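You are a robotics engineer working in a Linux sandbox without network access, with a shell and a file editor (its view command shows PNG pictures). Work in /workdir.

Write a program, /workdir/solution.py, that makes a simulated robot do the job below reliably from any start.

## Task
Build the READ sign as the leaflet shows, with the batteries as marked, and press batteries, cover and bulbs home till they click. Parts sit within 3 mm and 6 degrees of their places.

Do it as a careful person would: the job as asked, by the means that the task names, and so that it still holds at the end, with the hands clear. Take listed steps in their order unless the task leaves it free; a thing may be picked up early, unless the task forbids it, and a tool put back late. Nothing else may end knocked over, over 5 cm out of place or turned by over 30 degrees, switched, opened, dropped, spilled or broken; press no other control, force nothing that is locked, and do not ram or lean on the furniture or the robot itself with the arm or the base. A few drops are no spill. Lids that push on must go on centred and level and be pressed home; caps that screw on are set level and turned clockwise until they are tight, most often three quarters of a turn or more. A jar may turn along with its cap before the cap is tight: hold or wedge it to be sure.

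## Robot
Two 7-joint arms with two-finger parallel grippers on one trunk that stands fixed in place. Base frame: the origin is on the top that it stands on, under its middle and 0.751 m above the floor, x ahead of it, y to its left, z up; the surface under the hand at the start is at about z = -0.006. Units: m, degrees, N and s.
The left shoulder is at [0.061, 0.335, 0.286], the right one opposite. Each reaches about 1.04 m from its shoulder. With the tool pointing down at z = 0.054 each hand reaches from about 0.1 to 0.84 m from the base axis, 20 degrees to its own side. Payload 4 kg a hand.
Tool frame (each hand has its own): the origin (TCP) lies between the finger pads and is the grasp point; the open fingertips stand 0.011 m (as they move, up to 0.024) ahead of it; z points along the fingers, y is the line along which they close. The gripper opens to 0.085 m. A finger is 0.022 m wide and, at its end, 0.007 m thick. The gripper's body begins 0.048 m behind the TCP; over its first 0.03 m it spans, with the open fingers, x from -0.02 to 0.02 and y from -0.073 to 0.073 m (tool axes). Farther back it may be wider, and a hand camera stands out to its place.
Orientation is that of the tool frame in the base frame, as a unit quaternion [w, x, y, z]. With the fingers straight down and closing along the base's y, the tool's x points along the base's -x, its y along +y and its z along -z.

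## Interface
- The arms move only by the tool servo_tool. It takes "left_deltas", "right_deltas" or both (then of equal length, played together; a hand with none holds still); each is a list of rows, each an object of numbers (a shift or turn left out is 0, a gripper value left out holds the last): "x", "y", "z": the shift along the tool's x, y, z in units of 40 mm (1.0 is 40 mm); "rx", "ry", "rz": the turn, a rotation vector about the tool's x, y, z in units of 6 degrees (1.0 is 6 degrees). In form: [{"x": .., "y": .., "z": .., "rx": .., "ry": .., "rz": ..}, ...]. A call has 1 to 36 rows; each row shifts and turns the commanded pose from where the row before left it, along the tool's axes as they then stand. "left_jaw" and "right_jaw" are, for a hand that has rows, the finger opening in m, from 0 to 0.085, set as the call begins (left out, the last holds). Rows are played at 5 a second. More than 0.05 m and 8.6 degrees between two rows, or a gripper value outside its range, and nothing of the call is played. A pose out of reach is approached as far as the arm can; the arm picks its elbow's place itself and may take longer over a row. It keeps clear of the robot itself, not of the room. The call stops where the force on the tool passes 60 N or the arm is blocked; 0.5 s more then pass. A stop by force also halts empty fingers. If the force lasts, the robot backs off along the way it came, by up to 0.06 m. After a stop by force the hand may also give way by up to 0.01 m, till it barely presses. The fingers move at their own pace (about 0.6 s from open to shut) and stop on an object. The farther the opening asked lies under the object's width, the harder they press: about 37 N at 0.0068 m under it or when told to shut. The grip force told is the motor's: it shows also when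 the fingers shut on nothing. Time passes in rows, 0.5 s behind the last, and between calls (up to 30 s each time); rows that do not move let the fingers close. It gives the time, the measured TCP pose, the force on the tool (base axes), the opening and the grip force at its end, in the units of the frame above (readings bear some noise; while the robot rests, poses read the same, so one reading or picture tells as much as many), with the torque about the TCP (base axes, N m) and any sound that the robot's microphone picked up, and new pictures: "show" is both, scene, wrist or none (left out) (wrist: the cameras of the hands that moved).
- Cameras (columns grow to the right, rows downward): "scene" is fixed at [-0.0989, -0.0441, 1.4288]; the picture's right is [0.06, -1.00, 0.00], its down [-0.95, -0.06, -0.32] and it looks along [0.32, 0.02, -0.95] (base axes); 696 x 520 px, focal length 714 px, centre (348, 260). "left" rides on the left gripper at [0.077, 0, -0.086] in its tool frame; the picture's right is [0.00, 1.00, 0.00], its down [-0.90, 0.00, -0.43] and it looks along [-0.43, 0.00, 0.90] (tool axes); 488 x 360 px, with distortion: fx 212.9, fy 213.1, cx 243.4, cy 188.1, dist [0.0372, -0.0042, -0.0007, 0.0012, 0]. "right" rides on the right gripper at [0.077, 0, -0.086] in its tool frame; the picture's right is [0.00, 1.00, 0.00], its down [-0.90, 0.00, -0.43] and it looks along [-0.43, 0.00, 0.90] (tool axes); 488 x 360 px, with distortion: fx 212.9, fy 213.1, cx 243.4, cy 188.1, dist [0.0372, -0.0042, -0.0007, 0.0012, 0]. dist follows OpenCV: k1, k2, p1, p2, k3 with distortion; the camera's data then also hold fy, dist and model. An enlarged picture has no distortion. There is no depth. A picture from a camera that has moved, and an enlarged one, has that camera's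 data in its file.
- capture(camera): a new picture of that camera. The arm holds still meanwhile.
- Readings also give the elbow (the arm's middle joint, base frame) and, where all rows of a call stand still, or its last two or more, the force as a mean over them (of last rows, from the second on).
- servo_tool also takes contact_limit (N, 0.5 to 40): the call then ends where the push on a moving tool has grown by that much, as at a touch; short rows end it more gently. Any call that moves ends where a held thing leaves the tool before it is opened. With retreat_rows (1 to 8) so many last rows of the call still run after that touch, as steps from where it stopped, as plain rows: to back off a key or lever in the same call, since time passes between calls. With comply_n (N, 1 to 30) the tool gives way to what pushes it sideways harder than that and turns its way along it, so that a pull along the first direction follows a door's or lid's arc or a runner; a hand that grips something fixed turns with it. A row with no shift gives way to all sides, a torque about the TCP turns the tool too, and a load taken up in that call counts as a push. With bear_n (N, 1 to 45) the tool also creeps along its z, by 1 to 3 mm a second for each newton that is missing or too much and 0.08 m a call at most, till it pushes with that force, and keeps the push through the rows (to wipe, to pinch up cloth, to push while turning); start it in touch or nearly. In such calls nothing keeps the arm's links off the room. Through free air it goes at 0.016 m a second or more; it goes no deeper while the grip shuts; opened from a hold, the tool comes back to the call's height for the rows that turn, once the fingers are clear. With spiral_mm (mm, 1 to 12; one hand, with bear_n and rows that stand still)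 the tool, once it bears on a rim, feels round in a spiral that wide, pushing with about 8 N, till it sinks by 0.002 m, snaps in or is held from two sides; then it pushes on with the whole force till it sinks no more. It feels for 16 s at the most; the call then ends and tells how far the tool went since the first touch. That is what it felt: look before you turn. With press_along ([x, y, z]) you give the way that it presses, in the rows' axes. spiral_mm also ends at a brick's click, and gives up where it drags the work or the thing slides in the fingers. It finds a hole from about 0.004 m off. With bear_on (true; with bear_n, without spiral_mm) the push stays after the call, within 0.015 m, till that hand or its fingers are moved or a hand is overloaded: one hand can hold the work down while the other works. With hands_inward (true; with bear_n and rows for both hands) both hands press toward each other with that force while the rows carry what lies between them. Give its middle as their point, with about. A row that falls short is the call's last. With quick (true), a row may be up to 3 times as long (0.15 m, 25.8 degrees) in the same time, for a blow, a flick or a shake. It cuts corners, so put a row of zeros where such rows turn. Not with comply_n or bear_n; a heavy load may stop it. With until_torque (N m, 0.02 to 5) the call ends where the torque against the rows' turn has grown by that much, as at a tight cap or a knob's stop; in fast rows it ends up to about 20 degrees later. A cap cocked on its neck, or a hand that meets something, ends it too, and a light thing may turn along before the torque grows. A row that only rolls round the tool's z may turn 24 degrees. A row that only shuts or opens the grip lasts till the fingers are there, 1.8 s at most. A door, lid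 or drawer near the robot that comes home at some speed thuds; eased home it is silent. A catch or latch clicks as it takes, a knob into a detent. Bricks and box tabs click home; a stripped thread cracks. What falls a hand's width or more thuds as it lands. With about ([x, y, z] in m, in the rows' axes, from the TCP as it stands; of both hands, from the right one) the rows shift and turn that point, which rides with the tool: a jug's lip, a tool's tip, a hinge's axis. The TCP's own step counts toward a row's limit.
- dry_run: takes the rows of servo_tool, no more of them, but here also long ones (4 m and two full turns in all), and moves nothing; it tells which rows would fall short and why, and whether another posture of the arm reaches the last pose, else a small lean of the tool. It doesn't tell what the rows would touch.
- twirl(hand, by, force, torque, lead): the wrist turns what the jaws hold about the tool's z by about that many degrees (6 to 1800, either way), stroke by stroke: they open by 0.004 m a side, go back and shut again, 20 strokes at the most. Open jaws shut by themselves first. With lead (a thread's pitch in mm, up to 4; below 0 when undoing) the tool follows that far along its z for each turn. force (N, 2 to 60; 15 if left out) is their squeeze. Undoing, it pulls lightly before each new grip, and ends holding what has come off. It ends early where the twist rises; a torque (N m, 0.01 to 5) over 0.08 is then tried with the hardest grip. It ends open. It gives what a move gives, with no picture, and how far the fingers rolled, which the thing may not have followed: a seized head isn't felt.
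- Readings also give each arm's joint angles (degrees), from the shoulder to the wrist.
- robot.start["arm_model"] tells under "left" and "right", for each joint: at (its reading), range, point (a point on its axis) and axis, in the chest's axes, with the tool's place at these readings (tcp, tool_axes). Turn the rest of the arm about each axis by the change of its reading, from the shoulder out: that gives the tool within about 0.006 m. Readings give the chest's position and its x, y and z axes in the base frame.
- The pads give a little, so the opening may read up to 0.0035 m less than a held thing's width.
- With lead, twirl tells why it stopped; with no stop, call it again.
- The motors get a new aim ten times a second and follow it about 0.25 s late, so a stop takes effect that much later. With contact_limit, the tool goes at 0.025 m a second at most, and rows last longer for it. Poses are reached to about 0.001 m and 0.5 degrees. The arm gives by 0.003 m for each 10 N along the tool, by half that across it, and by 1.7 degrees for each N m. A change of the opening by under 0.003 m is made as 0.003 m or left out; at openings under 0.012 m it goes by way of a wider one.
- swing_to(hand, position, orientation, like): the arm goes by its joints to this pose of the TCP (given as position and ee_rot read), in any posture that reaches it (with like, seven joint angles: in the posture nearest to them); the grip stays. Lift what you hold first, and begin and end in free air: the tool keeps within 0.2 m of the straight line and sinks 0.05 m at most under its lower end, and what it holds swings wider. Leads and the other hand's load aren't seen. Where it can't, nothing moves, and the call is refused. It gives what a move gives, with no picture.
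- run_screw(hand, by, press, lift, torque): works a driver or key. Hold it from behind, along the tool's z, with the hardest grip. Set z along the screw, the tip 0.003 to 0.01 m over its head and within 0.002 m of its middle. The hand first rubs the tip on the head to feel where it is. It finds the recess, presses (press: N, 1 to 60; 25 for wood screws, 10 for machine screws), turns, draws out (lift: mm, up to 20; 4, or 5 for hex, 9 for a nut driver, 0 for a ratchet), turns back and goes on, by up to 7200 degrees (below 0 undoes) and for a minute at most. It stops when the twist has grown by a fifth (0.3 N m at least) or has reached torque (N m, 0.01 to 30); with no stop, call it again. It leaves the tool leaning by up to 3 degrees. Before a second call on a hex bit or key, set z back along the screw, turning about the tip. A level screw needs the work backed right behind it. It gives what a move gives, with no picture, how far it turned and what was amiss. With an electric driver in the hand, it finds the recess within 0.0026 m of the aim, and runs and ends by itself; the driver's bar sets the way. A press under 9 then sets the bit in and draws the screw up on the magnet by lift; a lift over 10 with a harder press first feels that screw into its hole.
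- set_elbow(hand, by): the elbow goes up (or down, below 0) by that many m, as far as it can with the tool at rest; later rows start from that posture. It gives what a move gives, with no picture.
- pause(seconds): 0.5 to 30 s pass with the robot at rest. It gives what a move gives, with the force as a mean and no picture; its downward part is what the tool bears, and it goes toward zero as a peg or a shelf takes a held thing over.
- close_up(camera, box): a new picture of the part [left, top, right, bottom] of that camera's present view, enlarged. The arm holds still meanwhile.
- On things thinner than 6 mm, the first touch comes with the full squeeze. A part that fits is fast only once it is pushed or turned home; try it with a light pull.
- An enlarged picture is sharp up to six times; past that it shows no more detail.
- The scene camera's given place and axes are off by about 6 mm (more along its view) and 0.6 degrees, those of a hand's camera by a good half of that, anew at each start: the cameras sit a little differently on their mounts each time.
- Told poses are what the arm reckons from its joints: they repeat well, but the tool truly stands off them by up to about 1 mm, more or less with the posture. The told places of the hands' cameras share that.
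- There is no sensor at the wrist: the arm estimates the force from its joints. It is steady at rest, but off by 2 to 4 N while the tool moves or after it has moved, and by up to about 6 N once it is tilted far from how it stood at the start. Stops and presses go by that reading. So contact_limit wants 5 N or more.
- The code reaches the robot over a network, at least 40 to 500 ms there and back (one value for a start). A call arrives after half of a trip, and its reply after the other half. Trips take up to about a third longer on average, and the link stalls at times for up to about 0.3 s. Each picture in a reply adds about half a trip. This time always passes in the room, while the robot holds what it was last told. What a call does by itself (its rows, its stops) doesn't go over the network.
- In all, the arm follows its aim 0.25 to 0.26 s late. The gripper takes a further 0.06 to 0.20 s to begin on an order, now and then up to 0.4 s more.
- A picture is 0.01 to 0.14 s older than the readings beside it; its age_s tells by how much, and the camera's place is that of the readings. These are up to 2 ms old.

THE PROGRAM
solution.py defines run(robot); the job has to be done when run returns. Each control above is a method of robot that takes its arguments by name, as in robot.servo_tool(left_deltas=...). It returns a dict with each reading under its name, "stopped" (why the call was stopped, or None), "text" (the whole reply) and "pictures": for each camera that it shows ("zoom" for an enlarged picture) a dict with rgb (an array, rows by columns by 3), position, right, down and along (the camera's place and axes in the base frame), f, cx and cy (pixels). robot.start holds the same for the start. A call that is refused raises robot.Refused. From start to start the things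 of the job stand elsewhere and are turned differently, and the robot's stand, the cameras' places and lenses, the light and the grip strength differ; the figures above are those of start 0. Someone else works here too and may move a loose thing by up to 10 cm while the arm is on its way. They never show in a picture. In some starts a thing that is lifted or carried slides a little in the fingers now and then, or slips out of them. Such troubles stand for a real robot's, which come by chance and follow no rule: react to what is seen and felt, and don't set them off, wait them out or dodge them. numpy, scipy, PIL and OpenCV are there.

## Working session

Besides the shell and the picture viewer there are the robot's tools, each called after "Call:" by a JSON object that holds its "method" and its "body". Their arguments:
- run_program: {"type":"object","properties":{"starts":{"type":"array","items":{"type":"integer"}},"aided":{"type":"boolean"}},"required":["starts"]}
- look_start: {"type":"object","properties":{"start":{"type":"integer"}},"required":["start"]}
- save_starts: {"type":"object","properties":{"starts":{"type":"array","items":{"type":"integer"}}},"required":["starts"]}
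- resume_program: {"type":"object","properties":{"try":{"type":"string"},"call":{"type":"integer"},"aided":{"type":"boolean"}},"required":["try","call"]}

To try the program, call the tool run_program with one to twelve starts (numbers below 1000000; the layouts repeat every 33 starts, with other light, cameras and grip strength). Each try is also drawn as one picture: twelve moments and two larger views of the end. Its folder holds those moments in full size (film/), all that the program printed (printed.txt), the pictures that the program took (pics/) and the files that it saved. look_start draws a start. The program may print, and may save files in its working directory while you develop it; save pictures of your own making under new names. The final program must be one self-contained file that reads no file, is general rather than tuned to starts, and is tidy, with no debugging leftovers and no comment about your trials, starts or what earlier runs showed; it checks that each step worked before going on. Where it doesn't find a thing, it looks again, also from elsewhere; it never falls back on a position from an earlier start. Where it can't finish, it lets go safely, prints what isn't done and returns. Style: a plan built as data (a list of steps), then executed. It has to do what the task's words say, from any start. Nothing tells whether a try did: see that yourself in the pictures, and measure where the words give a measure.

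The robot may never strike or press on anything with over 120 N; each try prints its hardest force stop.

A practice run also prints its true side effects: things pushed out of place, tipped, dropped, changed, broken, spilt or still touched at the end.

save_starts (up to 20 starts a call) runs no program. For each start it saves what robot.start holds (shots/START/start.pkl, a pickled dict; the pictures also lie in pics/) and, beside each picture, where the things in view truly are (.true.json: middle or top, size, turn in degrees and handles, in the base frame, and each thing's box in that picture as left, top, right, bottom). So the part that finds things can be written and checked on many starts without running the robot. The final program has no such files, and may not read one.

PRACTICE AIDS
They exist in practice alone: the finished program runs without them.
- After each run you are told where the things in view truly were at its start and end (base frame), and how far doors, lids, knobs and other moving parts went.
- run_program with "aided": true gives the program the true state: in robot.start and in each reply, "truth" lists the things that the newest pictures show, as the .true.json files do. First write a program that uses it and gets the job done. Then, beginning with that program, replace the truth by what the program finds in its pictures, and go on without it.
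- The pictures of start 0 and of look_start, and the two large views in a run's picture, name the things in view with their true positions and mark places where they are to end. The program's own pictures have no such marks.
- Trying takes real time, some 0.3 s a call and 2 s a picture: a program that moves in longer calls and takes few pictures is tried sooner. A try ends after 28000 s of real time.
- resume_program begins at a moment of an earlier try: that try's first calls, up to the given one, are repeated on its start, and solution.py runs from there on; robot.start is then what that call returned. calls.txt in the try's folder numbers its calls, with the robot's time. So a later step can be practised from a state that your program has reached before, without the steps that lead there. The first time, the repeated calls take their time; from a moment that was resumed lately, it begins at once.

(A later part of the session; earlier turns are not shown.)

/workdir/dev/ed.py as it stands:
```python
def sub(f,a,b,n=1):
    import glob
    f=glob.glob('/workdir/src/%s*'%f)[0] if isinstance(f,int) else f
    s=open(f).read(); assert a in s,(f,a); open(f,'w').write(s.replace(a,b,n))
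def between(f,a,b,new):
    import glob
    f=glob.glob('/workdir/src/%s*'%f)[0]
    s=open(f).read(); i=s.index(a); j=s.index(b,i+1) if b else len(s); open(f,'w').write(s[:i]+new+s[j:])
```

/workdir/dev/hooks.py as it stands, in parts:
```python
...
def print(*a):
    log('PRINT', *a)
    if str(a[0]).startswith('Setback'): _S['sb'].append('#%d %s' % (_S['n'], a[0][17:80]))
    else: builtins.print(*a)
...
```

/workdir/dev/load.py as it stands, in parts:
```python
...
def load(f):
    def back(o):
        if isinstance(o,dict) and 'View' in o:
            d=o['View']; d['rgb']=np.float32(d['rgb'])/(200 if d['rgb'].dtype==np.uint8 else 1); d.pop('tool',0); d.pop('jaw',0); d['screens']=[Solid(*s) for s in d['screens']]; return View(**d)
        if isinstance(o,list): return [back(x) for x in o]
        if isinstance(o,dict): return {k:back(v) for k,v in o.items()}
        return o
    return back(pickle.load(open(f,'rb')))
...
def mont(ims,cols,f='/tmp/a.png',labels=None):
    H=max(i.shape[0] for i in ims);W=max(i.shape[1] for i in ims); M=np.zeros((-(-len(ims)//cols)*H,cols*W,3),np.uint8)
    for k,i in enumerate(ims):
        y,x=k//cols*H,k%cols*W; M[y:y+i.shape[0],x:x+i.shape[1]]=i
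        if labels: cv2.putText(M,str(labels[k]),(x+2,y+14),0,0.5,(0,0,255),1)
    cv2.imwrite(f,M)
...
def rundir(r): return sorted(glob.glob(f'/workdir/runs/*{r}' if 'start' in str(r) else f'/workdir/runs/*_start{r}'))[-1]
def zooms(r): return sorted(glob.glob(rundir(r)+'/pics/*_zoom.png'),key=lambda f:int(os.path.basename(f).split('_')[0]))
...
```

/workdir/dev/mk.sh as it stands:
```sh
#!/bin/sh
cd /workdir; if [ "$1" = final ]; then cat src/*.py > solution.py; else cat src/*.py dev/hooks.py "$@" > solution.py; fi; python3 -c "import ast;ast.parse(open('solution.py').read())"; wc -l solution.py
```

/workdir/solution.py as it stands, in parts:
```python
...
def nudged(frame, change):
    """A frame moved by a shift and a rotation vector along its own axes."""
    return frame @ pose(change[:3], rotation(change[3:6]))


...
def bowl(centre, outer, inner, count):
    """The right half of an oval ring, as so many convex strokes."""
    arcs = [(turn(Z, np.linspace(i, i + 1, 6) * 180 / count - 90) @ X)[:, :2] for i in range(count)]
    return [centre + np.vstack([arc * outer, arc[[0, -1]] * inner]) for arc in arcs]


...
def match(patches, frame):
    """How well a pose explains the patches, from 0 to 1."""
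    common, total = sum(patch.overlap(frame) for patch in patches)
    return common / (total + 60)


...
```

```bash
cd /workdir; sed -n 738,742p solution.py; grep -n -B2 -A12 "ever smaller trial" solution.py; cat src/75_lookout.py
```

```text
LETTERS = {
    "R": letter_kind("R", "pink", [bar(-31, -14, 14, 94), bar(-14, 4, 78.7, 94), bar(-14, 4, 44, 59.3),
                                   *bowl((4, 69), 25, (8, 9.7), 4), [(-3.8, 44), (14.4, 47), (31, 14), (11.7, 14)]], 69),
    "E": letter_kind("E", "yellow", [bar(-29, -14, 14, 94), bar(-14, 26.8, 77, 94), bar(-14, 19, 46, 62),
                                     bar(-14, 26.8, 14, 31)], 85),
829-
830-def climb(patches, frame, steps):
831:    """The best matching pose nearby, by ever smaller trial steps; and its match."""
832-    kind, best = patches[0].kind, match(patches, frame)
833-    moves = np.diag([kind.radius] * 3 + [80] * 3)[:5 if kind.is_round else 6]
834-    for step, tried in [(steps[-1] / 2, moves[:3])] + [(step, moves) for step in steps]:
835-        for _ in range(6):
836-            before = best
837-            for move in np.vstack([tried, -tried]):
838-                trial = nudged(frame, step * move)
839-                if (score := match(patches, trial)) > best:
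840-                    frame, best = trial, score
841-            if best < before + 0.002:
842-                break
843-    return frame, best
# ---------------------------------------------------------------- looking round

class Lookout:
    """Keeps what is known of the bench true, with the hands' cameras."""
    SIDES = np.array([[-0.4, 0.6, 1], [-0.4, -0.6, 1], [0.6, 0, 1]])
    # Rounds of rows over the bench: the x looked at, the camera's lean along x, and the ys.
    ROUNDS = [[(0.02, -0.45, np.linspace(-0.42, 0.45, 7)), (0.02, 0.15, np.linspace(0.52, -0.49, 8))],
              [(0.22, -1.3, np.linspace(-0.6, 0.6, 9)), (-0.2, 0.4, np.linspace(0.6, -0.6, 9))]]

    def __init__(self, rig):
        """Find the sign, and with its help how the cameras sit on their mounts and see colours."""
        self.rig, self.bench = rig, Bench(find_sign(rig), rig.stand())
        found = [pair for hand in HANDS for pair in calibration_views(rig, hand, self.bench.sign, self.unsure_space())]
        sign, rig.mount_error = solve_mounts(found, self.bench.sign)
        rig.tint = {hand: tint_of([view for view, _ in found if view.hand == hand], sign) for hand in HANDS}
        self.bench, self.is_sign_lost = Bench(sign, rig.stand()), False

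    def unsure_space(self):
        """What to keep out of while some part may be anywhere."""
        return self.bench.solids() + [WORK_AREA.within(self.bench.frame)]

    def face(self, points, toward, distance, solids, unlike=()):
        """Bring the nearer hand's camera, or else the other's, to see the points; tells which, if any."""
        hands = HANDS if points[:, 1].mean() > 0 else HANDS[::-1]
        return next((hand for hand in hands if self.rig.look(hand, points, toward, distance, solids, unlike)), None)

    def views_round(self, points, distance, solids, areas):
        """Pictures of each area, from three sides of the points."""
        views, directions = [], []
        for toward in self.SIDES:
            if hand := self.face(points, toward, distance, solids, directions):
                directions.append(self.rig.eye(hand) - points.mean(0))
                views += [self.rig.picture(hand, area) for area in areas]
        return [views[i::len(areas)] for i in range(len(areas))]

    def survey(self, rows):
        frame, views = self.bench.frame, []
        for x, lean, ys in rows:
            for y in ys:
                points = apply(frame, combinations([x - 0.2, x, x + 0.2], [y - 0.1, y + 0.1], [0.04]).T)
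                if hand := self.face(points, Z + lean * X, 0.33, self.unsure_space()):
                    views += [self.rig.picture(hand, apply(frame, combinations(xs, [y - 0.18, y + 0.18], [0]).T))
                              for xs in ([x - 0.26, x + 0.08], [x - 0.08, x + 0.28])]
        self.bench.review(views)
        self.bench.discover(views)

    def search_nearby(self):
        """Look for each newly lost part round the place where it last was."""
        for part in self.bench.parts * 2:
            if part.is_newly_lost:
                area = part.last_place * [1, 1, 0] + circle(0.11 + part.kind.radius, 8)
                part.last_place = None
                views, = self.views_round(area + 0.04 * Z, 0.31, self.unsure_space(), [area])
                self.bench.review(views)
                self.bench.discover(views)

    def search_sign(self):
        bench, before = self.bench, self.bench.sign
        area = apply(before, DECK_CORNERS * [2.3, 1.6, 1])
        views, = self.views_round(area, 0.36, self.unsure_space(), [area])
        for sign in [before] + [spot_sign(view, before[2, 3])[0] for view in views]:
            bench.move_sign(sign)
            if views and bench.track_sign(views):
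                self.is_sign_lost = False
                return bench.review(views)
        bench.move_sign(before)
        raise Setback("the sign is not to be seen")

    def search(self, kind):
        """Look further and further, till neither the sign nor a part of this kind is lost."""
        if self.is_sign_lost:
            self.search_sign()
        self.search_nearby()
        for rows in self.ROUNDS:
            if any(part.is_lost and part.kind is kind for part in self.bench.parts):
                self.survey(rows)

    def inspect(self, part):
        """Measure a part and its neighbours from close by."""
        bench, centre, radius = self.bench, place_of(part.pose), part.kind.radius
        top = apply(part.pose, part.kind.points)[:, 2].max()
        points = np.r_[centre[:2], max(centre[2] + 0.015, top - 0.03)] + circle(radius, 6)
        close, wide = self.views_round(points, 0.2, bench.solids(),
                                       [centre + sphere(radius + 0.035, 30), centre + circle(0.2, 8)])
        if len(close) < 2:
            raise Setback(f"no view of the {part.kind.name}")
        bench.track_sign(wide)
        for other in bench.loose_near(moved_balls(part.pose, part.kind.balls), 0.025, part):
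            bench.measure(other, close)
        found = bench.measure(part, close)
        bench.review(wide)
        if not found:
            part.misses += 1
            part.lose(centre if part.misses % 2 else None)
        if not found or any(other.is_newly_lost for other in bench.parts):
            raise Setback(f"the {part.kind.name} or something near it has moved")

    def confirm(self, hand, part):
        """A last glance before the fingers go down: is everything still where it was?"""
        centre = place_of(part.pose)
        close = self.rig.picture(hand, centre + sphere(part.kind.radius + 0.02, 30))
        patch = Patch(close, part.kind, centre, self.bench.solids(part))
        fit = fit_part([close], part.kind, part.pose, self.bench.solids(part))
        aside = norm(np.cross(place_of(fit.pose) - centre, unit(centre - place_of(close.camera))))
        if fit.wanted.sum() > 20 and (fit.share < 0.5 or aside > 0.003) and match([patch], part.pose) < 0.7:
            raise Setback(f"the {part.kind.name} is no longer where it was")
        self.bench.review([self.rig.picture(hand, centre + circle(0.2, 8))])
        if any(other.is_newly_lost for other in self.bench.parts):
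            raise Setback(f"something near the {part.kind.name} has moved")

    def watch(self, holder, points, unlike):
        """Bring the free hand's camera to see the points crosswise to these directions; tells whether it did."""
        rig, centre = self.rig, points.mean(0)
        eyes = eyes_round(centre, [0.22, 0.29, 0.38])
        seen = in_sight(eyes[:, None], points, self.bench.solids() + rig.limb(holder) + rig.stand()).mean(1)
        offsets = eyes - centre
        cost = (12 * (1 - seen) + 8 * norm(offsets) + ((angle_between(offsets, Z) - 50) / 20) ** 2
                + 7 * np.max(unit(offsets) @ unit(np.array(unlike)).T, 1).clip(0) ** 4)
        wake = [solid.within(pose(height * Z)) for solid in rig.limb(holder) for height in (-0.025, 0.025)]
        return rig.look_from(OTHER[holder], points, eyes, cost, self.bench.solids() + wake)

    def locate_held(self, move):
        """Measure how a part sits in the fingers above its seat, and where the sign is."""
        rig, bench, hand, kind = self.rig, self.bench, move.hand, move.part.kind
        expected = rig.tool(hand) @ inverse(move.grip.in_part)
        points = apply(expected, kind.points)
        low = points[points[:, 2] < points[:, 2].min() + 0.015]
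        areas = [np.vstack([points + 0.012 * way for way in (X, Y, Z, -X, -Y, -Z)]),
                 np.r_[points.mean(0)[:2], bench.sign[2, 3] + DECK] + circle(0.095, 8)]
        stations, directions = [], [rig.eye(hand) - low.mean(0)]
        while len(stations) < 2 and self.watch(hand, low[::1 + len(low) // 24], directions):
            directions.append(rig.eye(OTHER[hand]) - low.mean(0))
            stations.append([rig.picture(OTHER[hand], area) for area in areas])
        rig.park(OTHER[hand], bench.solids())
        close, wide = zip([rig.picture(hand, area) for area in areas], *stations)
        fit, sign_fit = fit_held(close, wide, kind, rig.tool(hand), expected, bench.sign, bench.part_solids())
        if sign_fit.share < 0.45:
            self.is_sign_lost = True
            raise Setback("the sign is no longer where it was")
        if fit.share < 0.35:
            raise Setback(f"cannot make out the {kind.name} in the fingers")
        bench.move_sign(sign_fit.pose)
        move.grip.in_part = inverse(kind.nearest_alike(fit.pose, expected)) @ rig.tool(hand)
```

```bash
cd /workdir; python3 - <<'E'
exec(open('/workdir/dev/ed.py').read())
sub(46,'''*bowl((4, 69), 25, (8, 9.7), 4), [(-3.8, 44), (14.4, 47), (31, 14), (11.7, 14)]], 69),''','''*bowl((4, 69), 25, (8, 9.7), 4),
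                                   [(-3.8, 44), (14.4, 47), (31, 14), (11.7, 14)]], 69),''')
sub(47,'by ever smaller trial steps','by ever smaller steps')
sub(47,'''                trial = nudged(frame, step * move)
                if (score := match(patches, trial)) > best:
                    frame, best = trial, score''','''                nearby = nudged(frame, step * move)
                if (score := match(patches, nearby)) > best:
                    frame, best = nearby, score''')
E
dev/mk.sh final; awk 'length>120' solution.py; tail -15 solution.py; python3 -c "import runpy; print(runpy.run_path('solution.py')['run'])"
```

```text
2310 solution.py
            with suppress(Setback):
                self.lower(move)
                self.let_go(move)
        self.stand_back()


def run(robot):
    try:
        builder = Builder(Rig(robot))
    except Setback as setback:
        print(f"Nothing is done: {setback}")
        return
    builder.build()
    missing = [seat.kind.name for step in builder.open_steps() for seat in step]
    print("Not done: " + ", ".join(missing) if missing else "The sign is built.")
<function run at 0x7f99fac18860>
```

Call:
{"method": "run_program", "body": {"starts": [132,133,134,135,136,137,139,140,141,142,147,149]}}

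```text
start 132: the program ran to its end; ended at 1974 s after 854 calls; force stops 0; side effects: none; picture: runs/037_start132/film.png
truly, at the start (base frame, m): teal letter middle [0.369, -0.275, 0.046], turned -90.0 degrees; yellow letter middle [0.369, -0.375, 0.046], turned -90.0 degrees; purple letter middle [0.264, -0.274, 0.046], turned -90.0 degrees; pink letter middle [0.264, -0.374, 0.046], turned -90.0 degrees; rechargeable battery middle [0.462, -0.22, 0.005], turned -10.0 degrees; rechargeable battery middle [0.327, -0.238, 0.005], turned 66.0 degrees; battery cover middle [0.446, -0.141, 0.009], turned 37.0 degrees; pink bulb middle [0.467, 0.237, 0.008], turned -66.0 degrees; pink bulb middle [0.213, 0.192, 0.009], turned -3.0 degrees; yellow bulb middle [0.201, 0.246, 0.008], turned -139.0 degrees; yellow bulb middle [0.327, 0.201, 0.021], turned -90.0 degrees; teal bulb middle [0.451, 0.32, 0.008], turned -8.0 degrees; teal bulb middle [0.387, 0.342, 0.008], turned 174.0 degrees; purple bulb middle [0.381, 0.267, 0.008], turned -17.0 degrees; purple bulb middle [0.2, 0.381, 0.008], turned -112.0 degrees; wing nut middle [0.554, 0.009, 0.133], turned -90.0 degrees
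truly, at the end (base frame, m): teal letter middle [0.285, -0.069, 0.062], turned -91.0 degrees; yellow letter middle [0.286, 0.01, 0.062], turned -90.0 degrees; purple letter middle [0.285, -0.15, 0.062], turned -91.0 degrees; pink letter middle [0.287, 0.091, 0.062], turned -90.0 degrees; rechargeable battery middle [0.336, 0.002, 0.033], turned -91.0 degrees; battery cover middle [0.335, -0.03, 0.037], turned -91.0 degrees; pink bulb middle [0.234, 0.071, 0.034], turned -136.0 degrees; pink bulb middle [0.235, 0.111, 0.034], turned 179.0 degrees; yellow bulb middle [0.234, -0.009, 0.034], turned 136.0 degrees; yellow bulb middle [0.234, 0.031, 0.034], turned -152.0 degrees; teal bulb middle [0.233, -0.049, 0.034], turned 119.0 degrees; teal bulb middle [0.233, -0.089, 0.034], turned 179.0 degrees; purple bulb middle [0.233, -0.129, 0.034], turned 119.0 degrees; purple bulb middle [0.232, -0.169, 0.034], turned 143.0 degrees; purple t-shirt middle [0.302, 0.534, 0.034], its own corners (two of the hem, then the upper outer ends) [[0.309, 0.44, -0.006], [0.283, 0.545, -0.007], [0.43, 0.453, 0.003], [0.242, 0.466, -0.008]], the middle of its top edge [0.335, 0.644, -0.005], 12% lying open
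Setback with the battery: the right arm stopped on its way: stopped (right hand): the held thing left the tool; the commanded pose is now the measured one
Setback with the battery: the battery slipped out of the fingers
The sign is built.

start 133: the program ran to its end; ended at 2041 s after 840 calls; force stops 0; side effects: none; picture: runs/037_start133/film.png
truly, at the start (base frame, m): teal letter middle [0.372, -0.238, 0.054], turned -86.0 degrees; yellow letter middle [0.379, -0.337, 0.054], turned -86.0 degrees; purple letter middle [0.267, -0.245, 0.054], turned -86.0 degrees; pink letter middle [0.275, -0.345, 0.054], turned -86.0 degrees; rechargeable battery middle [0.384, 0.018, 0.014], turned 8.0 degrees; rechargeable battery middle [0.451, 0.051, 0.013], turned 12.0 degrees; battery cover middle [0.384, -0.105, 0.017], turned -87.0 degrees; pink bulb middle [0.405, 0.277, 0.016], turned 70.0 degrees; pink bulb middle [0.356, 0.413, 0.016], turned 158.0 degrees; yellow bulb middle [0.341, 0.342, 0.016], turned -77.0 degrees; yellow bulb middle [0.095, 0.119, 0.009], turned -41.0 degrees; teal bulb middle [0.164, 0.258, 0.016], turned 42.0 degrees; teal bulb middle [0.399, 0.322, 0.016], turned -62.0 degrees; purple bulb middle [0.288, 0.282, 0.029], turned -86.0 degrees; purple bulb middle [0.338, 0.297, 0.016], turned -146.0 degrees; blotter pad middle [0.662, -0.231, 0.145], turned 4.0 degrees
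truly, at the end (base frame, m): teal letter middle [0.272, -0.04, 0.07], turned -86.0 degrees; yellow letter middle [0.266, 0.04, 0.07], turned -86.0 degrees; purple letter middle [0.278, -0.12, 0.07], turned -86.0 degrees; pink letter middle [0.26, 0.12, 0.07], turned -86.0 degrees; rechargeable battery middle [0.317, 0.036, 0.042], turned -86.0 degrees; rechargeable battery middle [0.321, -0.028, 0.041], turned -86.0 degrees; battery cover middle [0.319, 0.004, 0.045], turned -85.0 degrees; pink bulb middle [0.207, 0.136, 0.042], turned -146.0 degrees; pink bulb middle [0.21, 0.096, 0.042], turned -132.0 degrees; yellow bulb middle [0.216, 0.016, 0.042], turned 124.0 degrees; yellow bulb middle [0.213, 0.056, 0.042], turned 49.0 degrees; teal bulb middle [0.219, -0.024, 0.042], turned -128.0 degrees; teal bulb middle [0.222, -0.064, 0.042], turned -177.0 degrees; purple bulb middle [0.225, -0.103, 0.042], turned 159.0 degrees; purple bulb middle [0.228, -0.143, 0.042], turned 155.0 degrees; purple t-shirt middle [0.24, 0.564, 0.042], its own corners (two of the hem, then the upper outer ends) [[0.255, 0.471, 0.002], [0.22, 0.573, 0.001], [0.374, 0.493, 0.011], [0.185, 0.491, 0.0]], the middle of its top edge [0.264, 0.676, 0.003], 12% lying open
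The sign is built.

start 134: the program ran to its end; ended at 2176 s after 950 calls; force stops 0; side effects: none; picture: runs/037_start134/film.png
truly, at the start (base frame, m): teal letter middle [0.356, -0.284, 0.05], turned -92.0 degrees; yellow letter middle [0.352, -0.384, 0.05], turned -92.0 degrees; purple letter middle [0.251, -0.279, 0.05], turned -92.0 degrees; pink letter middle [0.247, -0.379, 0.05], turned -92.0 degrees; rechargeable battery middle [0.407, -0.149, 0.01], turned 176.0 degrees; rechargeable battery middle [0.466, -0.233, 0.01], turned -72.0 degrees; battery cover middle [0.459, -0.065, 0.013], turned -107.0 degrees; pink bulb middle [0.173, 0.171, 0.006], turned 152.0 degrees; pink bulb middle [0.262, 0.245, 0.025], turned -92.0 degrees; yellow bulb middle [0.168, 0.215, 0.006], turned -152.0 degrees; yellow bulb middle [0.206, 0.357, 0.012], turned 122.0 degrees; teal bulb middle [0.336, 0.338, 0.025], turned -92.0 degrees; purple bulb middle [0.395, 0.334, 0.013], turned -106.0 degrees; purple bulb middle [0.373, 0.211, 0.013], turned -80.0 degrees; wing nut middle [0.55, -0.006, 0.137], turned -92.0 degrees; blotter pad middle [0.648, -0.225, 0.142], turned -2.0 degrees
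truly, at the end (base frame, m): teal letter middle [0.279, -0.075, 0.066], turned -92.0 degrees; yellow letter middle [0.282, 0.005, 0.066], turned -92.0 degrees; purple letter middle [0.276, -0.155, 0.066], turned -92.0 degrees; pink letter middle [0.285, 0.084, 0.066], turned -92.0 degrees; rechargeable battery middle [0.332, -0.005, 0.038], turned -92.0 degrees; rechargeable battery middle [0.329, -0.069, 0.038], turned -92.0 degrees; battery cover middle [0.33, -0.037, 0.041], turned -92.0 degrees; pink bulb middle [0.234, 0.107, 0.038], turned -137.0 degrees; pink bulb middle [0.232, 0.067, 0.038], turned 140.0 degrees; yellow bulb middle [0.231, 0.027, 0.038], turned 53.0 degrees; yellow bulb middle [0.229, -0.013, 0.038], turned -168.0 degrees; teal bulb middle [0.228, -0.053, 0.038], turned 58.0 degrees; teal bulb middle [0.226, -0.093, 0.038], turned 172.0 degrees; purple bulb middle [0.223, -0.173, 0.038], turned 178.0 degrees; purple bulb middle [0.225, -0.133, 0.038], turned -163.0 degrees; purple t-shirt middle [0.316, 0.527, 0.039], its own corners (two of the hem, then the upper outer ends) [[0.32, 0.433, -0.001], [0.297, 0.539, -0.003], [0.441, 0.442, 0.008], [0.253, 0.461, -0.003]], the middle of its top edge [0.352, 0.636, 0.0], 12% lying open
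Setback with the battery: the fingers met something on their way down
Setback with the cover: the cover is no longer where it was
Setback with the letter R: the letter R slipped out of the fingers
The sign is built.

start 135: the program ran to its end; ended at 2235 s after 928 calls; force stops 0; side effects: none; picture: runs/037_start135/film.png
truly, at the start (base frame, m): teal letter middle [0.354, -0.273, 0.051], turned -89.0 degrees; yellow letter middle [0.355, -0.373, 0.051], turned -89.0 degrees; purple letter middle [0.249, -0.274, 0.051], turned -89.0 degrees; pink letter middle [0.25, -0.374, 0.051], turned -89.0 degrees; rechargeable battery middle [0.425, 0.081, 0.011], turned -124.0 degrees; rechargeable battery middle [0.362, 0.087, 0.011], turned -84.0 degrees; battery cover middle [0.417, -0.229, 0.014], turned 109.0 degrees; pink bulb middle [0.422, 0.244, 0.014], turned -131.0 degrees; pink bulb middle [0.366, 0.325, 0.014], turned 17.0 degrees; yellow bulb middle [0.178, 0.312, 0.014], turned -100.0 degrees; yellow bulb middle [0.354, 0.218, 0.014], turned 148.0 degrees; teal bulb middle [0.179, 0.279, 0.014], turned 123.0 degrees; teal bulb middle [0.423, 0.206, 0.014], turned 117.0 degrees; purple bulb middle [0.285, 0.397, 0.013], turned 43.0 degrees; purple bulb middle [0.222, 0.388, 0.014], turned -175.0 degrees; blotter pad middle [0.645, -0.369, 0.142], turned 1.0 degrees
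truly, at the end (base frame, m): teal letter middle [0.266, -0.069, 0.067], turned -89.0 degrees; yellow letter middle [0.265, 0.011, 0.067], turned -89.0 degrees; purple letter middle [0.267, -0.148, 0.067], turned -89.0 degrees; pink letter middle [0.264, 0.091, 0.067], turned -89.0 degrees; rechargeable battery middle [0.316, -0.06, 0.039], turned -89.0 degrees; rechargeable battery middle [0.315, 0.004, 0.039], turned -89.0 degrees; battery cover middle [0.315, -0.028, 0.042], turned -89.0 degrees; pink bulb middle [0.212, 0.111, 0.039], turned -165.0 degrees; pink bulb middle [0.212, 0.071, 0.039], turned -151.0 degrees; yellow bulb middle [0.213, -0.009, 0.039], turned 106.0 degrees; yellow bulb middle [0.213, 0.031, 0.039], turned -150.0 degrees; teal bulb middle [0.214, -0.049, 0.039], turned -165.0 degrees; teal bulb middle [0.214, -0.089, 0.039], turned -179.0 degrees; purple bulb middle [0.215, -0.169, 0.039], turned 105.0 degrees; purple bulb middle [0.215, -0.129, 0.039], turned 178.0 degrees; purple t-shirt middle [0.272, 0.535, 0.04], its own corners (two of the hem, then the upper outer ends) [[0.281, 0.441, 0.0], [0.252, 0.545, -0.002], [0.401, 0.456, 0.008], [0.213, 0.466, -0.003]], the middle of its top edge [0.302, 0.646, 0.001], 12% lying open
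The sign is built.

start 136: the program ran to its end; ended at 2066 s after 929 calls; force stops 0; side effects: none; picture: runs/037_start136/film.png
truly, at the start (base frame, m): teal letter middle [0.37, -0.352, 0.049], turned -86.0 degrees; yellow letter middle [0.376, -0.452, 0.049], turned -86.0 degrees; purple letter middle [0.265, -0.359, 0.049], turned -86.0 degrees; pink letter middle [0.271, -0.458, 0.049], turned -86.0 degrees; rechargeable battery middle [0.458, -0.1, 0.009], turned 109.0 degrees; rechargeable battery middle [0.419, 0.038, 0.009], turned -153.0 degrees; battery cover middle [0.458, -0.205, 0.012], turned -41.0 degrees; pink bulb middle [0.421, 0.157, 0.012], turned 73.0 degrees; pink bulb middle [0.108, 0.138, 0.004], turned -22.0 degrees; yellow bulb middle [0.38, 0.274, 0.012], turned -140.0 degrees; yellow bulb middle [0.165, 0.249, 0.012], turned 30.0 degrees; teal bulb middle [0.399, 0.21, 0.012], turned 160.0 degrees; teal bulb middle [0.13, 0.275, 0.004], turned -175.0 degrees; purple bulb middle [0.331, 0.295, 0.012], turned 117.0 degrees; purple bulb middle [0.351, 0.13, 0.012], turned -123.0 degrees; leaflet middle [0.648, -0.135, 0.347], turned -91.0 degrees
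truly, at the end (base frame, m): teal letter middle [0.273, -0.153, 0.065], turned -86.0 degrees; yellow letter middle [0.268, -0.074, 0.065], turned -87.0 degrees; purple letter middle [0.278, -0.233, 0.065], turned -86.0 degrees; pink letter middle [0.262, 0.006, 0.065], turned -86.0 degrees; rechargeable battery middle [0.318, -0.078, 0.039], turned -86.0 degrees; rechargeable battery middle [0.322, -0.142, 0.037], turned -86.0 degrees; battery cover middle [0.32, -0.11, 0.04], turned 94.0 degrees; pink bulb middle [0.212, -0.016, 0.037], turned -176.0 degrees; pink bulb middle [0.209, 0.024, 0.037], turned 68.0 degrees; yellow bulb middle [0.217, -0.096, 0.037], turned -176.0 degrees; yellow bulb middle [0.214, -0.056, 0.037], turned -141.0 degrees; teal bulb middle [0.219, -0.136, 0.037], turned -177.0 degrees; teal bulb middle [0.222, -0.176, 0.037], turned -37.0 degrees; purple bulb middle [0.227, -0.256, 0.037], turned -103.0 degrees; purple bulb middle [0.224, -0.216, 0.037], turned 110.0 degrees; purple t-shirt middle [0.247, 0.451, 0.038], its own corners (two of the hem, then the upper outer ends) [[0.261, 0.357, -0.002], [0.227, 0.46, -0.004], [0.38, 0.378, 0.006], [0.191, 0.378, -0.004]], the middle of its top edge [0.272, 0.563, -0.001], 12% lying open
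The sign is built.

start 137: the program ran to its end; ended at 2289 s after 866 calls; force stops 0; side effects: none; picture: runs/037_start137/film.png
truly, at the start (base frame, m): teal letter middle [0.399, -0.278, 0.054], turned -89.0 degrees; yellow letter middle [0.401, -0.378, 0.054], turned -89.0 degrees; purple letter middle [0.294, -0.281, 0.054], turned -89.0 degrees; pink letter middle [0.296, -0.381, 0.054], turned -89.0 degrees; rechargeable battery middle [0.516, 0.116, 0.012], turned 1.0 degrees; rechargeable battery middle [0.492, 0.021, 0.014], turned 166.0 degrees; battery cover middle [0.473, -0.087, 0.017], turned -78.0 degrees; pink bulb middle [0.449, 0.298, 0.017], turned -41.0 degrees; pink bulb middle [0.27, 0.243, 0.029], turned -89.0 degrees; yellow bulb middle [0.386, 0.297, 0.017], turned -133.0 degrees; yellow bulb middle [0.186, 0.097, 0.009], turned 147.0 degrees; teal bulb middle [0.213, 0.326, 0.017], turned 41.0 degrees; teal bulb middle [0.338, 0.341, 0.029], turned -89.0 degrees; purple bulb middle [0.419, 0.214, 0.017], turned -114.0 degrees; purple bulb middle [0.355, 0.393, 0.016], turned -161.0 degrees; leaflet middle [0.669, 0.067, 0.352], turned -90.0 degrees
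truly, at the end (base frame, m): teal letter middle [0.309, -0.075, 0.07], turned -88.0 degrees; yellow letter middle [0.307, 0.005, 0.07], turned -88.0 degrees; purple letter middle [0.311, -0.155, 0.07], turned -88.0 degrees; pink letter middle [0.305, 0.084, 0.07], turned -88.0 degrees; rechargeable battery middle [0.359, -0.066, 0.042], turned -89.0 degrees; rechargeable battery middle [0.357, -0.002, 0.042], turned -89.0 degrees; battery cover middle [0.358, -0.034, 0.045], turned 92.0 degrees; pink bulb middle [0.253, 0.063, 0.042], turned -134.0 degrees; pink bulb middle [0.252, 0.103, 0.042], turned 133.0 degrees; yellow bulb middle [0.255, -0.017, 0.042], turned -179.0 degrees; teal bulb middle [0.256, -0.057, 0.042], turned -180.0 degrees; teal bulb middle [0.257, -0.097, 0.042], turned 41.0 degrees; purple bulb middle [0.258, -0.137, 0.042], turned 117.0 degrees; purple bulb middle [0.259, -0.177, 0.042], turned -138.0 degrees; purple t-shirt middle [0.305, 0.529, 0.043], its own corners (two of the hem, then the upper outer ends) [[0.316, 0.435, 0.003], [0.286, 0.539, 0.001], [0.436, 0.452, 0.011], [0.247, 0.459, 0.0]], the middle of its top edge [0.334, 0.64, 0.004], 12% lying open
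Setback with the battery: the battery slipped out of the fingers
Setback with the cover: the cover is no longer where it was
Setback with the teal bulb: something near the teal bulb has moved
The sign is built.

start 139: the program ran to its end; ended at 2591 s after 1109 calls; force stops 0; side effects: none; picture: runs/037_start139/film.png
truly, at the start (base frame, m): teal letter middle [0.319, -0.282, 0.053], turned -94.0 degrees; yellow letter middle [0.312, -0.381, 0.053], turned -94.0 degrees; purple letter middle [0.214, -0.275, 0.053], turned -94.0 degrees; pink letter middle [0.207, -0.375, 0.053], turned -94.0 degrees; rechargeable battery middle [0.454, 0.139, 0.012], turned -113.0 degrees; rechargeable battery middle [0.427, -0.022, 0.013], turned 86.0 degrees; battery cover middle [0.427, -0.128, 0.016], turned 25.0 degrees; pink bulb middle [0.246, 0.398, 0.015], turned 108.0 degrees; pink bulb middle [0.161, 0.352, 0.008], turned -167.0 degrees; yellow bulb middle [0.389, 0.263, 0.016], turned -105.0 degrees; yellow bulb middle [0.305, 0.196, 0.028], turned -94.0 degrees; teal bulb middle [0.139, 0.312, 0.008], turned 156.0 degrees; teal bulb middle [0.42, 0.341, 0.016], turned -8.0 degrees; purple bulb middle [0.295, 0.382, 0.016], turned 166.0 degrees; purple bulb middle [0.381, 0.229, 0.016], turned 50.0 degrees; blotter pad middle [0.607, -0.315, 0.144], turned -4.0 degrees
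truly, at the end (base frame, m): teal letter middle [0.247, -0.072, 0.069], turned -94.0 degrees; yellow letter middle [0.252, 0.008, 0.069], turned -94.0 degrees; purple letter middle [0.242, -0.152, 0.069], turned -94.0 degrees; pink letter middle [0.257, 0.087, 0.069], turned -94.0 degrees; rechargeable battery middle [0.297, -0.067, 0.041], turned -94.0 degrees; rechargeable battery middle [0.302, -0.003, 0.041], turned -93.0 degrees; battery cover middle [0.299, -0.035, 0.044], turned 87.0 degrees; pink bulb middle [0.204, 0.071, 0.041], turned -125.0 degrees; pink bulb middle [0.207, 0.111, 0.041], turned -123.0 degrees; yellow bulb middle [0.199, -0.009, 0.041], turned -154.0 degrees; yellow bulb middle [0.202, 0.031, 0.041], turned -159.0 degrees; teal bulb middle [0.196, -0.048, 0.041], turned 46.0 degrees; teal bulb middle [0.194, -0.088, 0.041], turned -171.0 degrees; purple bulb middle [0.189, -0.168, 0.041], turned 147.0 degrees; purple bulb middle [0.191, -0.128, 0.041], turned 176.0 degrees; purple t-shirt middle [0.299, 0.53, 0.042], its own corners (two of the hem, then the upper outer ends) [[0.301, 0.436, 0.001], [0.28, 0.542, 0.0], [0.422, 0.441, 0.01], [0.235, 0.466, -0.001]], the middle of its top edge [0.338, 0.638, 0.002], 12% lying open
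Setback with the battery: no clear way for the left arm
Setback with the letter E: the letter E slipped out of the fingers
Setback with the purple bulb: it does not go into its seat the way that it is held
The sign is built.

start 140: the program ran to its end; ended at 2106 s after 926 calls; force stops 0; side effects: none; picture: runs/037_start140/film.png
truly, at the start (base frame, m): teal letter middle [0.352, -0.237, 0.05], turned -90.0 degrees; yellow letter middle [0.351, -0.337, 0.05], turned -90.0 degrees; purple letter middle [0.247, -0.237, 0.05], turned -90.0 degrees; pink letter middle [0.246, -0.337, 0.05], turned -90.0 degrees; rechargeable battery middle [0.486, 0.212, 0.002], turned -82.0 degrees; rechargeable battery middle [0.445, -0.116, 0.009], turned 83.0 degrees; battery cover middle [0.408, -0.078, 0.013], turned -90.0 degrees; pink bulb middle [0.377, 0.233, 0.012], turned 146.0 degrees; yellow bulb middle [0.168, 0.333, 0.01], turned 154.0 degrees; yellow bulb middle [0.422, 0.352, 0.012], turned -57.0 degrees; teal bulb middle [0.159, 0.358, 0.005], turned -147.0 degrees; teal bulb middle [0.409, 0.296, 0.012], turned -69.0 degrees; purple bulb middle [0.363, 0.423, 0.012], turned -159.0 degrees; purple bulb middle [0.255, 0.427, 0.012], turned -165.0 degrees; wing nut middle [0.536, -0.034, 0.137], turned -90.0 degrees; wing nut middle [0.537, 0.046, 0.137], turned -90.0 degrees
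truly, at the end (base frame, m): teal letter middle [0.268, -0.032, 0.066], turned -91.0 degrees; purple letter middle [0.267, -0.111, 0.066], turned -90.0 degrees; rechargeable battery middle [0.318, -0.024, 0.038], turned -90.0 degrees; rechargeable battery middle [0.319, 0.04, 0.037], turned -90.0 degrees; battery cover middle [0.318, 0.008, 0.041], turned -90.0 degrees; pink bulb middle [0.217, 0.109, 0.038], turned 150.0 degrees; yellow bulb middle [0.216, 0.029, 0.038], turned -153.0 degrees; teal bulb middle [0.216, -0.051, 0.038], turned -164.0 degrees; teal bulb middle [0.216, -0.011, 0.038], turned -164.0 degrees; purple bulb middle [0.215, -0.131, 0.038], turned 179.0 degrees; purple bulb middle [0.216, -0.091, 0.038], turned 178.0 degrees; purple t-shirt middle [0.285, 0.572, 0.039], its own corners (two of the hem, then the upper outer ends) [[0.292, 0.478, -0.002], [0.266, 0.583, -0.003], [0.413, 0.49, 0.007], [0.225, 0.504, -0.004]], the middle of its top edge [0.317, 0.682, -0.001], 12% lying open
Setback with the cover: the cover is no longer where it was
The sign is built.

start 141: the program ran to its end; ended at 1973 s after 864 calls; force stops 0; side effects: none; picture: runs/037_start141/film.png
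truly, at the start (base frame, m): teal letter middle [0.393, -0.248, 0.051], turned -92.0 degrees; yellow letter middle [0.39, -0.348, 0.051], turned -92.0 degrees; purple letter middle [0.288, -0.245, 0.051], turned -92.0 degrees; pink letter middle [0.285, -0.345, 0.051], turned -92.0 degrees; rechargeable battery middle [0.419, 0.038, 0.011], turned 91.0 degrees; rechargeable battery middle [0.51, 0.128, 0.011], turned 9.0 degrees; battery cover middle [0.499, -0.177, 0.014], turned -91.0 degrees; pink bulb middle [0.244, 0.425, 0.013], turned 51.0 degrees; pink bulb middle [0.494, 0.305, 0.014], turned -6.0 degrees; yellow bulb middle [0.169, 0.347, 0.007], turned 54.0 degrees; yellow bulb middle [0.455, 0.265, 0.014], turned 80.0 degrees; teal bulb middle [0.291, 0.231, 0.026], turned -92.0 degrees; teal bulb middle [0.406, 0.258, 0.014], turned 80.0 degrees; purple bulb middle [0.401, 0.415, 0.014], turned -23.0 degrees; purple bulb middle [0.218, 0.222, 0.009], turned -124.0 degrees; leaflet middle [0.687, -0.109, 0.35], turned -98.0 degrees
truly, at the end (base frame, m): teal letter middle [0.313, -0.04, 0.067], turned -91.0 degrees; yellow letter middle [0.315, 0.039, 0.067], turned -92.0 degrees; purple letter middle [0.311, -0.12, 0.067], turned -92.0 degrees; pink letter middle [0.318, 0.119, 0.067], turned -92.0 degrees; rechargeable battery middle [0.365, 0.03, 0.039], turned -92.0 degrees; rechargeable battery middle [0.363, -0.034, 0.039], turned -91.0 degrees; battery cover middle [0.364, -0.002, 0.043], turned 89.0 degrees; pink bulb middle [0.265, 0.101, 0.04], turned -168.0 degrees; pink bulb middle [0.266, 0.141, 0.04], turned -153.0 degrees; yellow bulb middle [0.262, 0.021, 0.04], turned -117.0 degrees; yellow bulb middle [0.264, 0.061, 0.04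], turned -138.0 degrees; teal bulb middle [0.261, -0.019, 0.04], turned 25.0 degrees; teal bulb middle [0.26, -0.059, 0.04], turned 178.0 degrees; purple bulb middle [0.258, -0.139, 0.04], turned -123.0 degrees; purple bulb middle [0.259, -0.099, 0.04], turned -169.0 degrees; purple t-shirt middle [0.343, 0.563, 0.041], its own corners (two of the hem, then the upper outer ends) [[0.348, 0.469, 0.0], [0.324, 0.574, -0.002], [0.469, 0.479, 0.009], [0.281, 0.496, -0.002]], the middle of its top edge [0.378, 0.672, 0.001], 12% lying open
The sign is built.

start 142: the program ran to its end; ended at 1893 s after 790 calls; force stops 0; side effects: none; picture: runs/037_start142/film.png
truly, at the start (base frame, m): teal letter middle [0.39, -0.344, 0.051], turned -90.0 degrees; yellow letter middle [0.389, -0.444, 0.051], turned -90.0 degrees; purple letter middle [0.285, -0.344, 0.051], turned -90.0 degrees; pink letter middle [0.284, -0.444, 0.051], turned -90.0 degrees; rechargeable battery middle [0.398, 0.099, 0.011], turned 168.0 degrees; rechargeable battery middle [0.412, -0.054, 0.011], turned 86.0 degrees; battery cover middle [0.474, -0.269, 0.014], turned 51.0 degrees; pink bulb middle [0.401, 0.194, 0.014], turned 45.0 degrees; pink bulb middle [0.408, 0.318, 0.014], turned -61.0 degrees; yellow bulb middle [0.423, 0.247, 0.014], turned 106.0 degrees; yellow bulb middle [0.188, 0.28, 0.007], turned 90.0 degrees; teal bulb middle [0.277, 0.132, 0.026], turned -90.0 degrees; teal bulb middle [0.458, 0.184, 0.014], turned -17.0 degrees; purple bulb middle [0.233, 0.191, 0.014], turned -66.0 degrees; purple bulb middle [0.227, 0.12, 0.014], turned -103.0 degrees; wing nut middle [0.574, -0.06, 0.138], turned -90.0 degrees
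truly, at the end (base frame, m): teal letter middle [0.306, -0.139, 0.067], turned -90.0 degrees; yellow letter middle [0.307, -0.059, 0.067], turned -90.0 degrees; purple letter middle [0.306, -0.219, 0.067], turned -90.0 degrees; pink letter middle [0.307, 0.021, 0.067], turned -90.0 degrees; rechargeable battery middle [0.356, -0.131, 0.039], turned -90.0 degrees; rechargeable battery middle [0.356, -0.067, 0.039], turned -90.0 degrees; battery cover middle [0.356, -0.099, 0.043], turned 90.0 degrees; pink bulb middle [0.255, 0.041, 0.04], turned 168.0 degrees; pink bulb middle [0.255, 0.001, 0.04], turned -166.0 degrees; yellow bulb middle [0.254, -0.079, 0.04], turned 179.0 degrees; yellow bulb middle [0.255, -0.039, 0.04], turned -165.0 degrees; teal bulb middle [0.254, -0.119, 0.04], turned -25.0 degrees; teal bulb middle [0.254, -0.159, 0.04], turned 119.0 degrees; purple bulb middle [0.254, -0.239, 0.04], turned -107.0 degrees; purple bulb middle [0.254, -0.199, 0.04], turned -179.0 degrees; purple t-shirt middle [0.321, 0.465, 0.041], its own corners (two of the hem, then the upper outer ends) [[0.329, 0.371, 0.0], [0.302, 0.476, -0.002], [0.45, 0.384, 0.009], [0.261, 0.397, -0.002]], the middle of its top edge [0.354, 0.575, 0.001], 12% lying open
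The sign is built.

start 147: the program ran to its end; ended at 850 s after 293 calls; force stops 0; side effects: none; picture: runs/037_start147/film.png
truly, at the start (base frame, m): teal letter middle [0.405, -0.269, 0.054], turned -88.0 degrees; yellow letter middle [0.408, -0.369, 0.054], turned -88.0 degrees; purple letter middle [0.3, -0.272, 0.054], turned -88.0 degrees; pink letter middle [0.303, -0.372, 0.054], turned -88.0 degrees; rechargeable battery middle [0.431, -0.046, 0.014], turned -152.0 degrees; rechargeable battery middle [0.504, 0.088, 0.014], turned -123.0 degrees; battery cover middle [0.522, -0.086, 0.017], turned 108.0 degrees; pink bulb middle [0.342, 0.301, 0.029], turned -88.0 degrees; pink bulb middle [0.164, 0.096, 0.01], turned 142.0 degrees; yellow bulb middle [0.195, 0.375, 0.012], turned -141.0 degrees; yellow bulb middle [0.233, 0.237, 0.017], turned 43.0 degrees; teal bulb middle [0.458, 0.233, 0.017], turned 98.0 degrees; teal bulb middle [0.417, 0.335, 0.017], turned -169.0 degrees; purple bulb middle [0.397, 0.399, 0.016], turned 152.0 degrees; purple bulb middle [0.398, 0.253, 0.017], turned 61.0 degrees; poppy card middle [0.682, 0.16, 0.146], turned 2.0 degrees
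truly, at the end (base frame, m): teal letter middle [0.405, -0.269, 0.054], turned -88.0 degrees; yellow letter middle [0.408, -0.369, 0.054], turned -88.0 degrees; purple letter middle [0.3, -0.272, 0.054], turned -88.0 degrees; pink letter middle [0.303, -0.372, 0.054], turned -88.0 degrees; rechargeable battery middle [0.361, 0.007, 0.042], turned -89.0 degrees; rechargeable battery middle [0.363, -0.057, 0.042], turned -88.0 degrees; battery cover middle [0.367, -0.024, 0.058], turned 94.0 degrees; pink bulb middle [0.342, 0.301, 0.029], turned -88.0 degrees; pink bulb middle [0.164, 0.096, 0.01], turned 142.0 degrees; yellow bulb middle [0.196, 0.375, 0.012], turned -141.0 degrees; yellow bulb middle [0.233, 0.237, 0.017], turned 43.0 degrees; teal bulb middle [0.458, 0.233, 0.017], turned 98.0 degrees; teal bulb middle [0.417, 0.335, 0.017], turned -169.0 degrees; purple bulb middle [0.398, 0.399, 0.016], turned 152.0 degrees; purple bulb middle [0.398, 0.253, 0.017], turned 61.0 degrees; purple t-shirt middle [0.307, 0.537, 0.043], its own corners (two of the hem, then the upper outer ends) [[0.318, 0.444, 0.003], [0.287, 0.547, 0.001], [0.438, 0.461, 0.011], [0.249, 0.467, 0.001]], the middle of its top edge [0.335, 0.648, 0.004], 12% lying open
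Setback with the cover: no clear way for the left arm
Setback with the cover: it does not find its way into the seat
Setback with the cover: no clear way for the left arm
Setback with the cover: no clear way for the left arm
Setback with the cover: no clear way for the left arm
Setback with the cover: no clear way for the left arm
Setback with the cover: no clear way for the left arm
Setback with the cover: no clear way for the left arm
Setback with the cover: no clear way for the left arm
Setback with the cover: no clear way for the left arm
Setback with the cover: no clear way for the left arm
Setback with the cover: no clear way for the left arm
Setback with the cover: no clear way for the left arm
Setback with the cover: no clear way for the left arm
Setback with the cover: no clear way for the left arm
Setback with the cover: no clear way for the left arm
Not done: cover, letter R, letter E, letter A, letter D, pink bulb, pink bulb, yellow bulb, yellow bulb, teal bulb, teal bulb, purple bulb, purple bulb

start 149: the program ran to its end; ended at 2031 s after 881 calls; force stops 0; side effects: none; picture: runs/037_start149/film.png
truly, at the start (base frame, m): teal letter middle [0.381, -0.299, 0.046], turned -88.0 degrees; yellow letter middle [0.385, -0.399, 0.046], turned -88.0 degrees; purple letter middle [0.276, -0.303, 0.046], turned -88.0 degrees; pink letter middle [0.28, -0.403, 0.046], turned -88.0 degrees; rechargeable battery middle [0.392, 0.116, 0.006], turned 54.0 degrees; rechargeable battery middle [0.397, -0.02, 0.006], turned -126.0 degrees; battery cover middle [0.485, -0.156, 0.009], turned -79.0 degrees; pink bulb middle [0.39, 0.341, 0.009], turned -134.0 degrees; pink bulb middle [0.365, 0.295, 0.009], turned -167.0 degrees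; yellow bulb middle [0.439, 0.259, 0.009], turned -50.0 degrees; teal bulb middle [0.398, 0.205, 0.009], turned 45.0 degrees; purple bulb middle [0.366, 0.246, 0.009], turned 83.0 degrees; leaflet middle [0.656, 0.063, 0.344], turned -80.0 degrees; wing nut middle [0.555, -0.087, 0.133], turned -88.0 degrees; wing nut middle [0.552, -0.007, 0.133], turned -88.0 degrees; poppy card middle [0.653, 0.133, 0.138], turned 2.0 degrees
truly, at the end (base frame, m): teal letter middle [0.287, -0.098, 0.062], turned -88.0 degrees; yellow letter middle [0.283, -0.019, 0.062], turned -88.0 degrees; purple letter middle [0.291, -0.178, 0.062], turned -88.0 degrees; pink letter middle [0.28, 0.062, 0.062], turned -88.0 degrees; rechargeable battery middle [0.337, -0.088, 0.034], turned -87.0 degrees; rechargeable battery middle [0.334, -0.024, 0.034], turned -88.0 degrees; battery cover middle [0.335, -0.056, 0.037], turned -88.0 degrees; pink bulb middle [0.229, 0.04, 0.034], turned -135.0 degrees; pink bulb middle [0.228, 0.08, 0.034], turned -134.0 degrees; yellow bulb middle [0.231, 0.0, 0.034], turned -163.0 degrees; yellow bulb middle [0.233, -0.04, 0.034], turned 59.0 degrees; teal bulb middle [0.234, -0.08, 0.034], turned -178.0 degrees; teal bulb middle [0.236, -0.12, 0.034], turned -177.0 degrees; purple bulb middle [0.24, -0.2, 0.034], turned -89.0 degrees; purple bulb middle [0.238, -0.16, 0.034], turned 92.0 degrees; purple t-shirt middle [0.275, 0.506, 0.035], its own corners (two of the hem, then the upper outer ends) [[0.286, 0.413, -0.005], [0.255, 0.516, -0.007], [0.407, 0.431, 0.004], [0.218, 0.435, -0.007]], the middle of its top edge [0.302, 0.618, -0.004], 12% lying open
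The sign is built.
```

View /workdir/runs/037_start147/film.png

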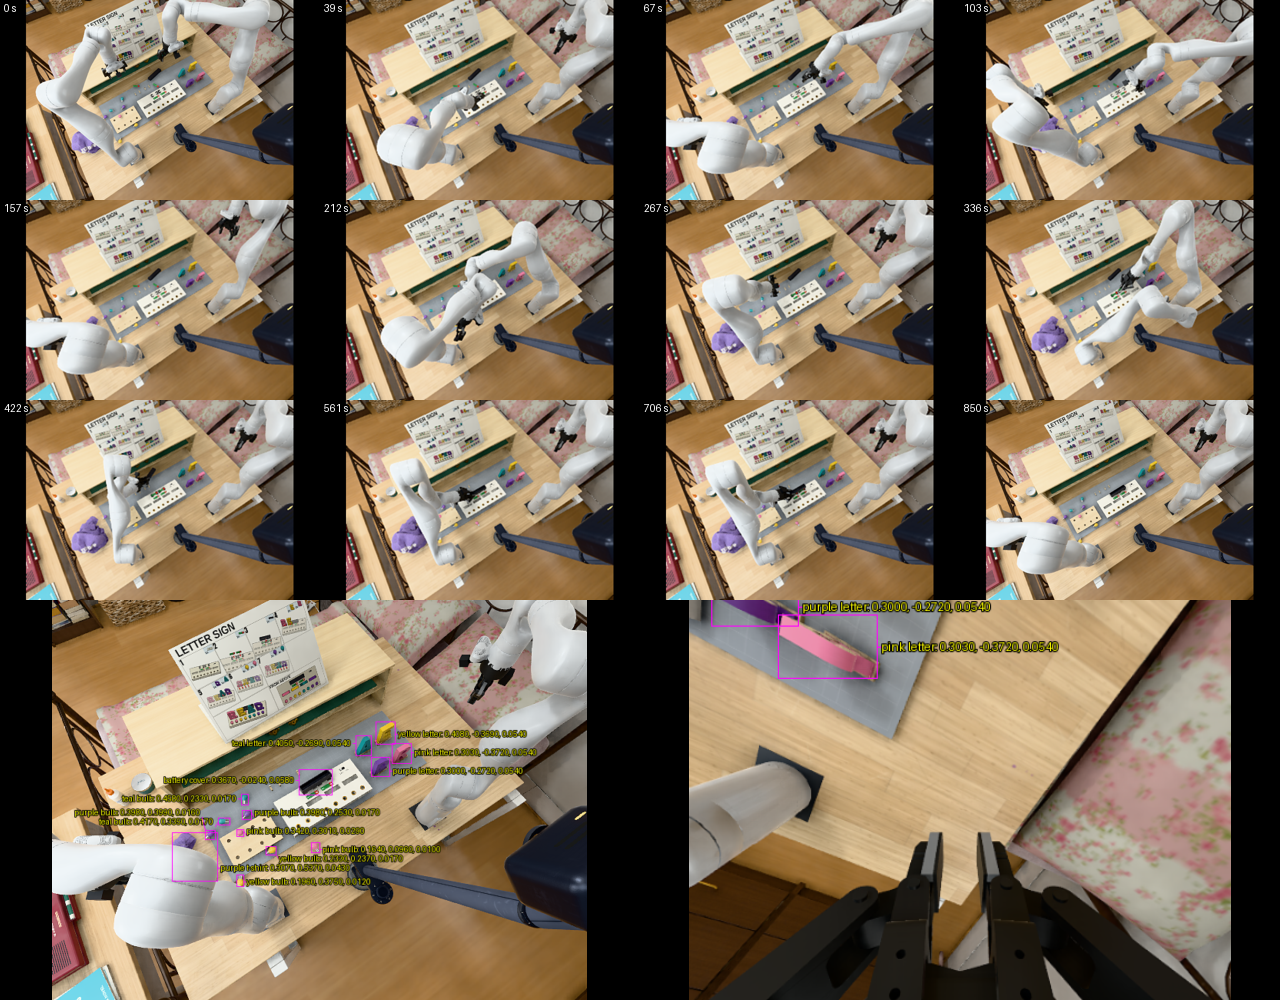

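```bash
cd /workdir; cp solution.py dev/final_037.py; cat > /tmp/v.py <<'E'
exec(open('dev/load.py').read())
z=zooms('037_start140'); ims=[cv2.imread(z[i]) for i in (-23,-19,-17,-13,-7,-1)]
ims.append(cv2.resize(cv2.imread(sorted(glob.glob(rundir('037_start140')+'/film/*'))[-1]),(488,360)))
z=zooms('037_start137'); ims+= [cv2.imread(z[i]) for i in (-17,-13)]
mont(ims,3)
E
python3 /tmp/v.py; dev/mk.sh
```

```text
2406 solution.py
```

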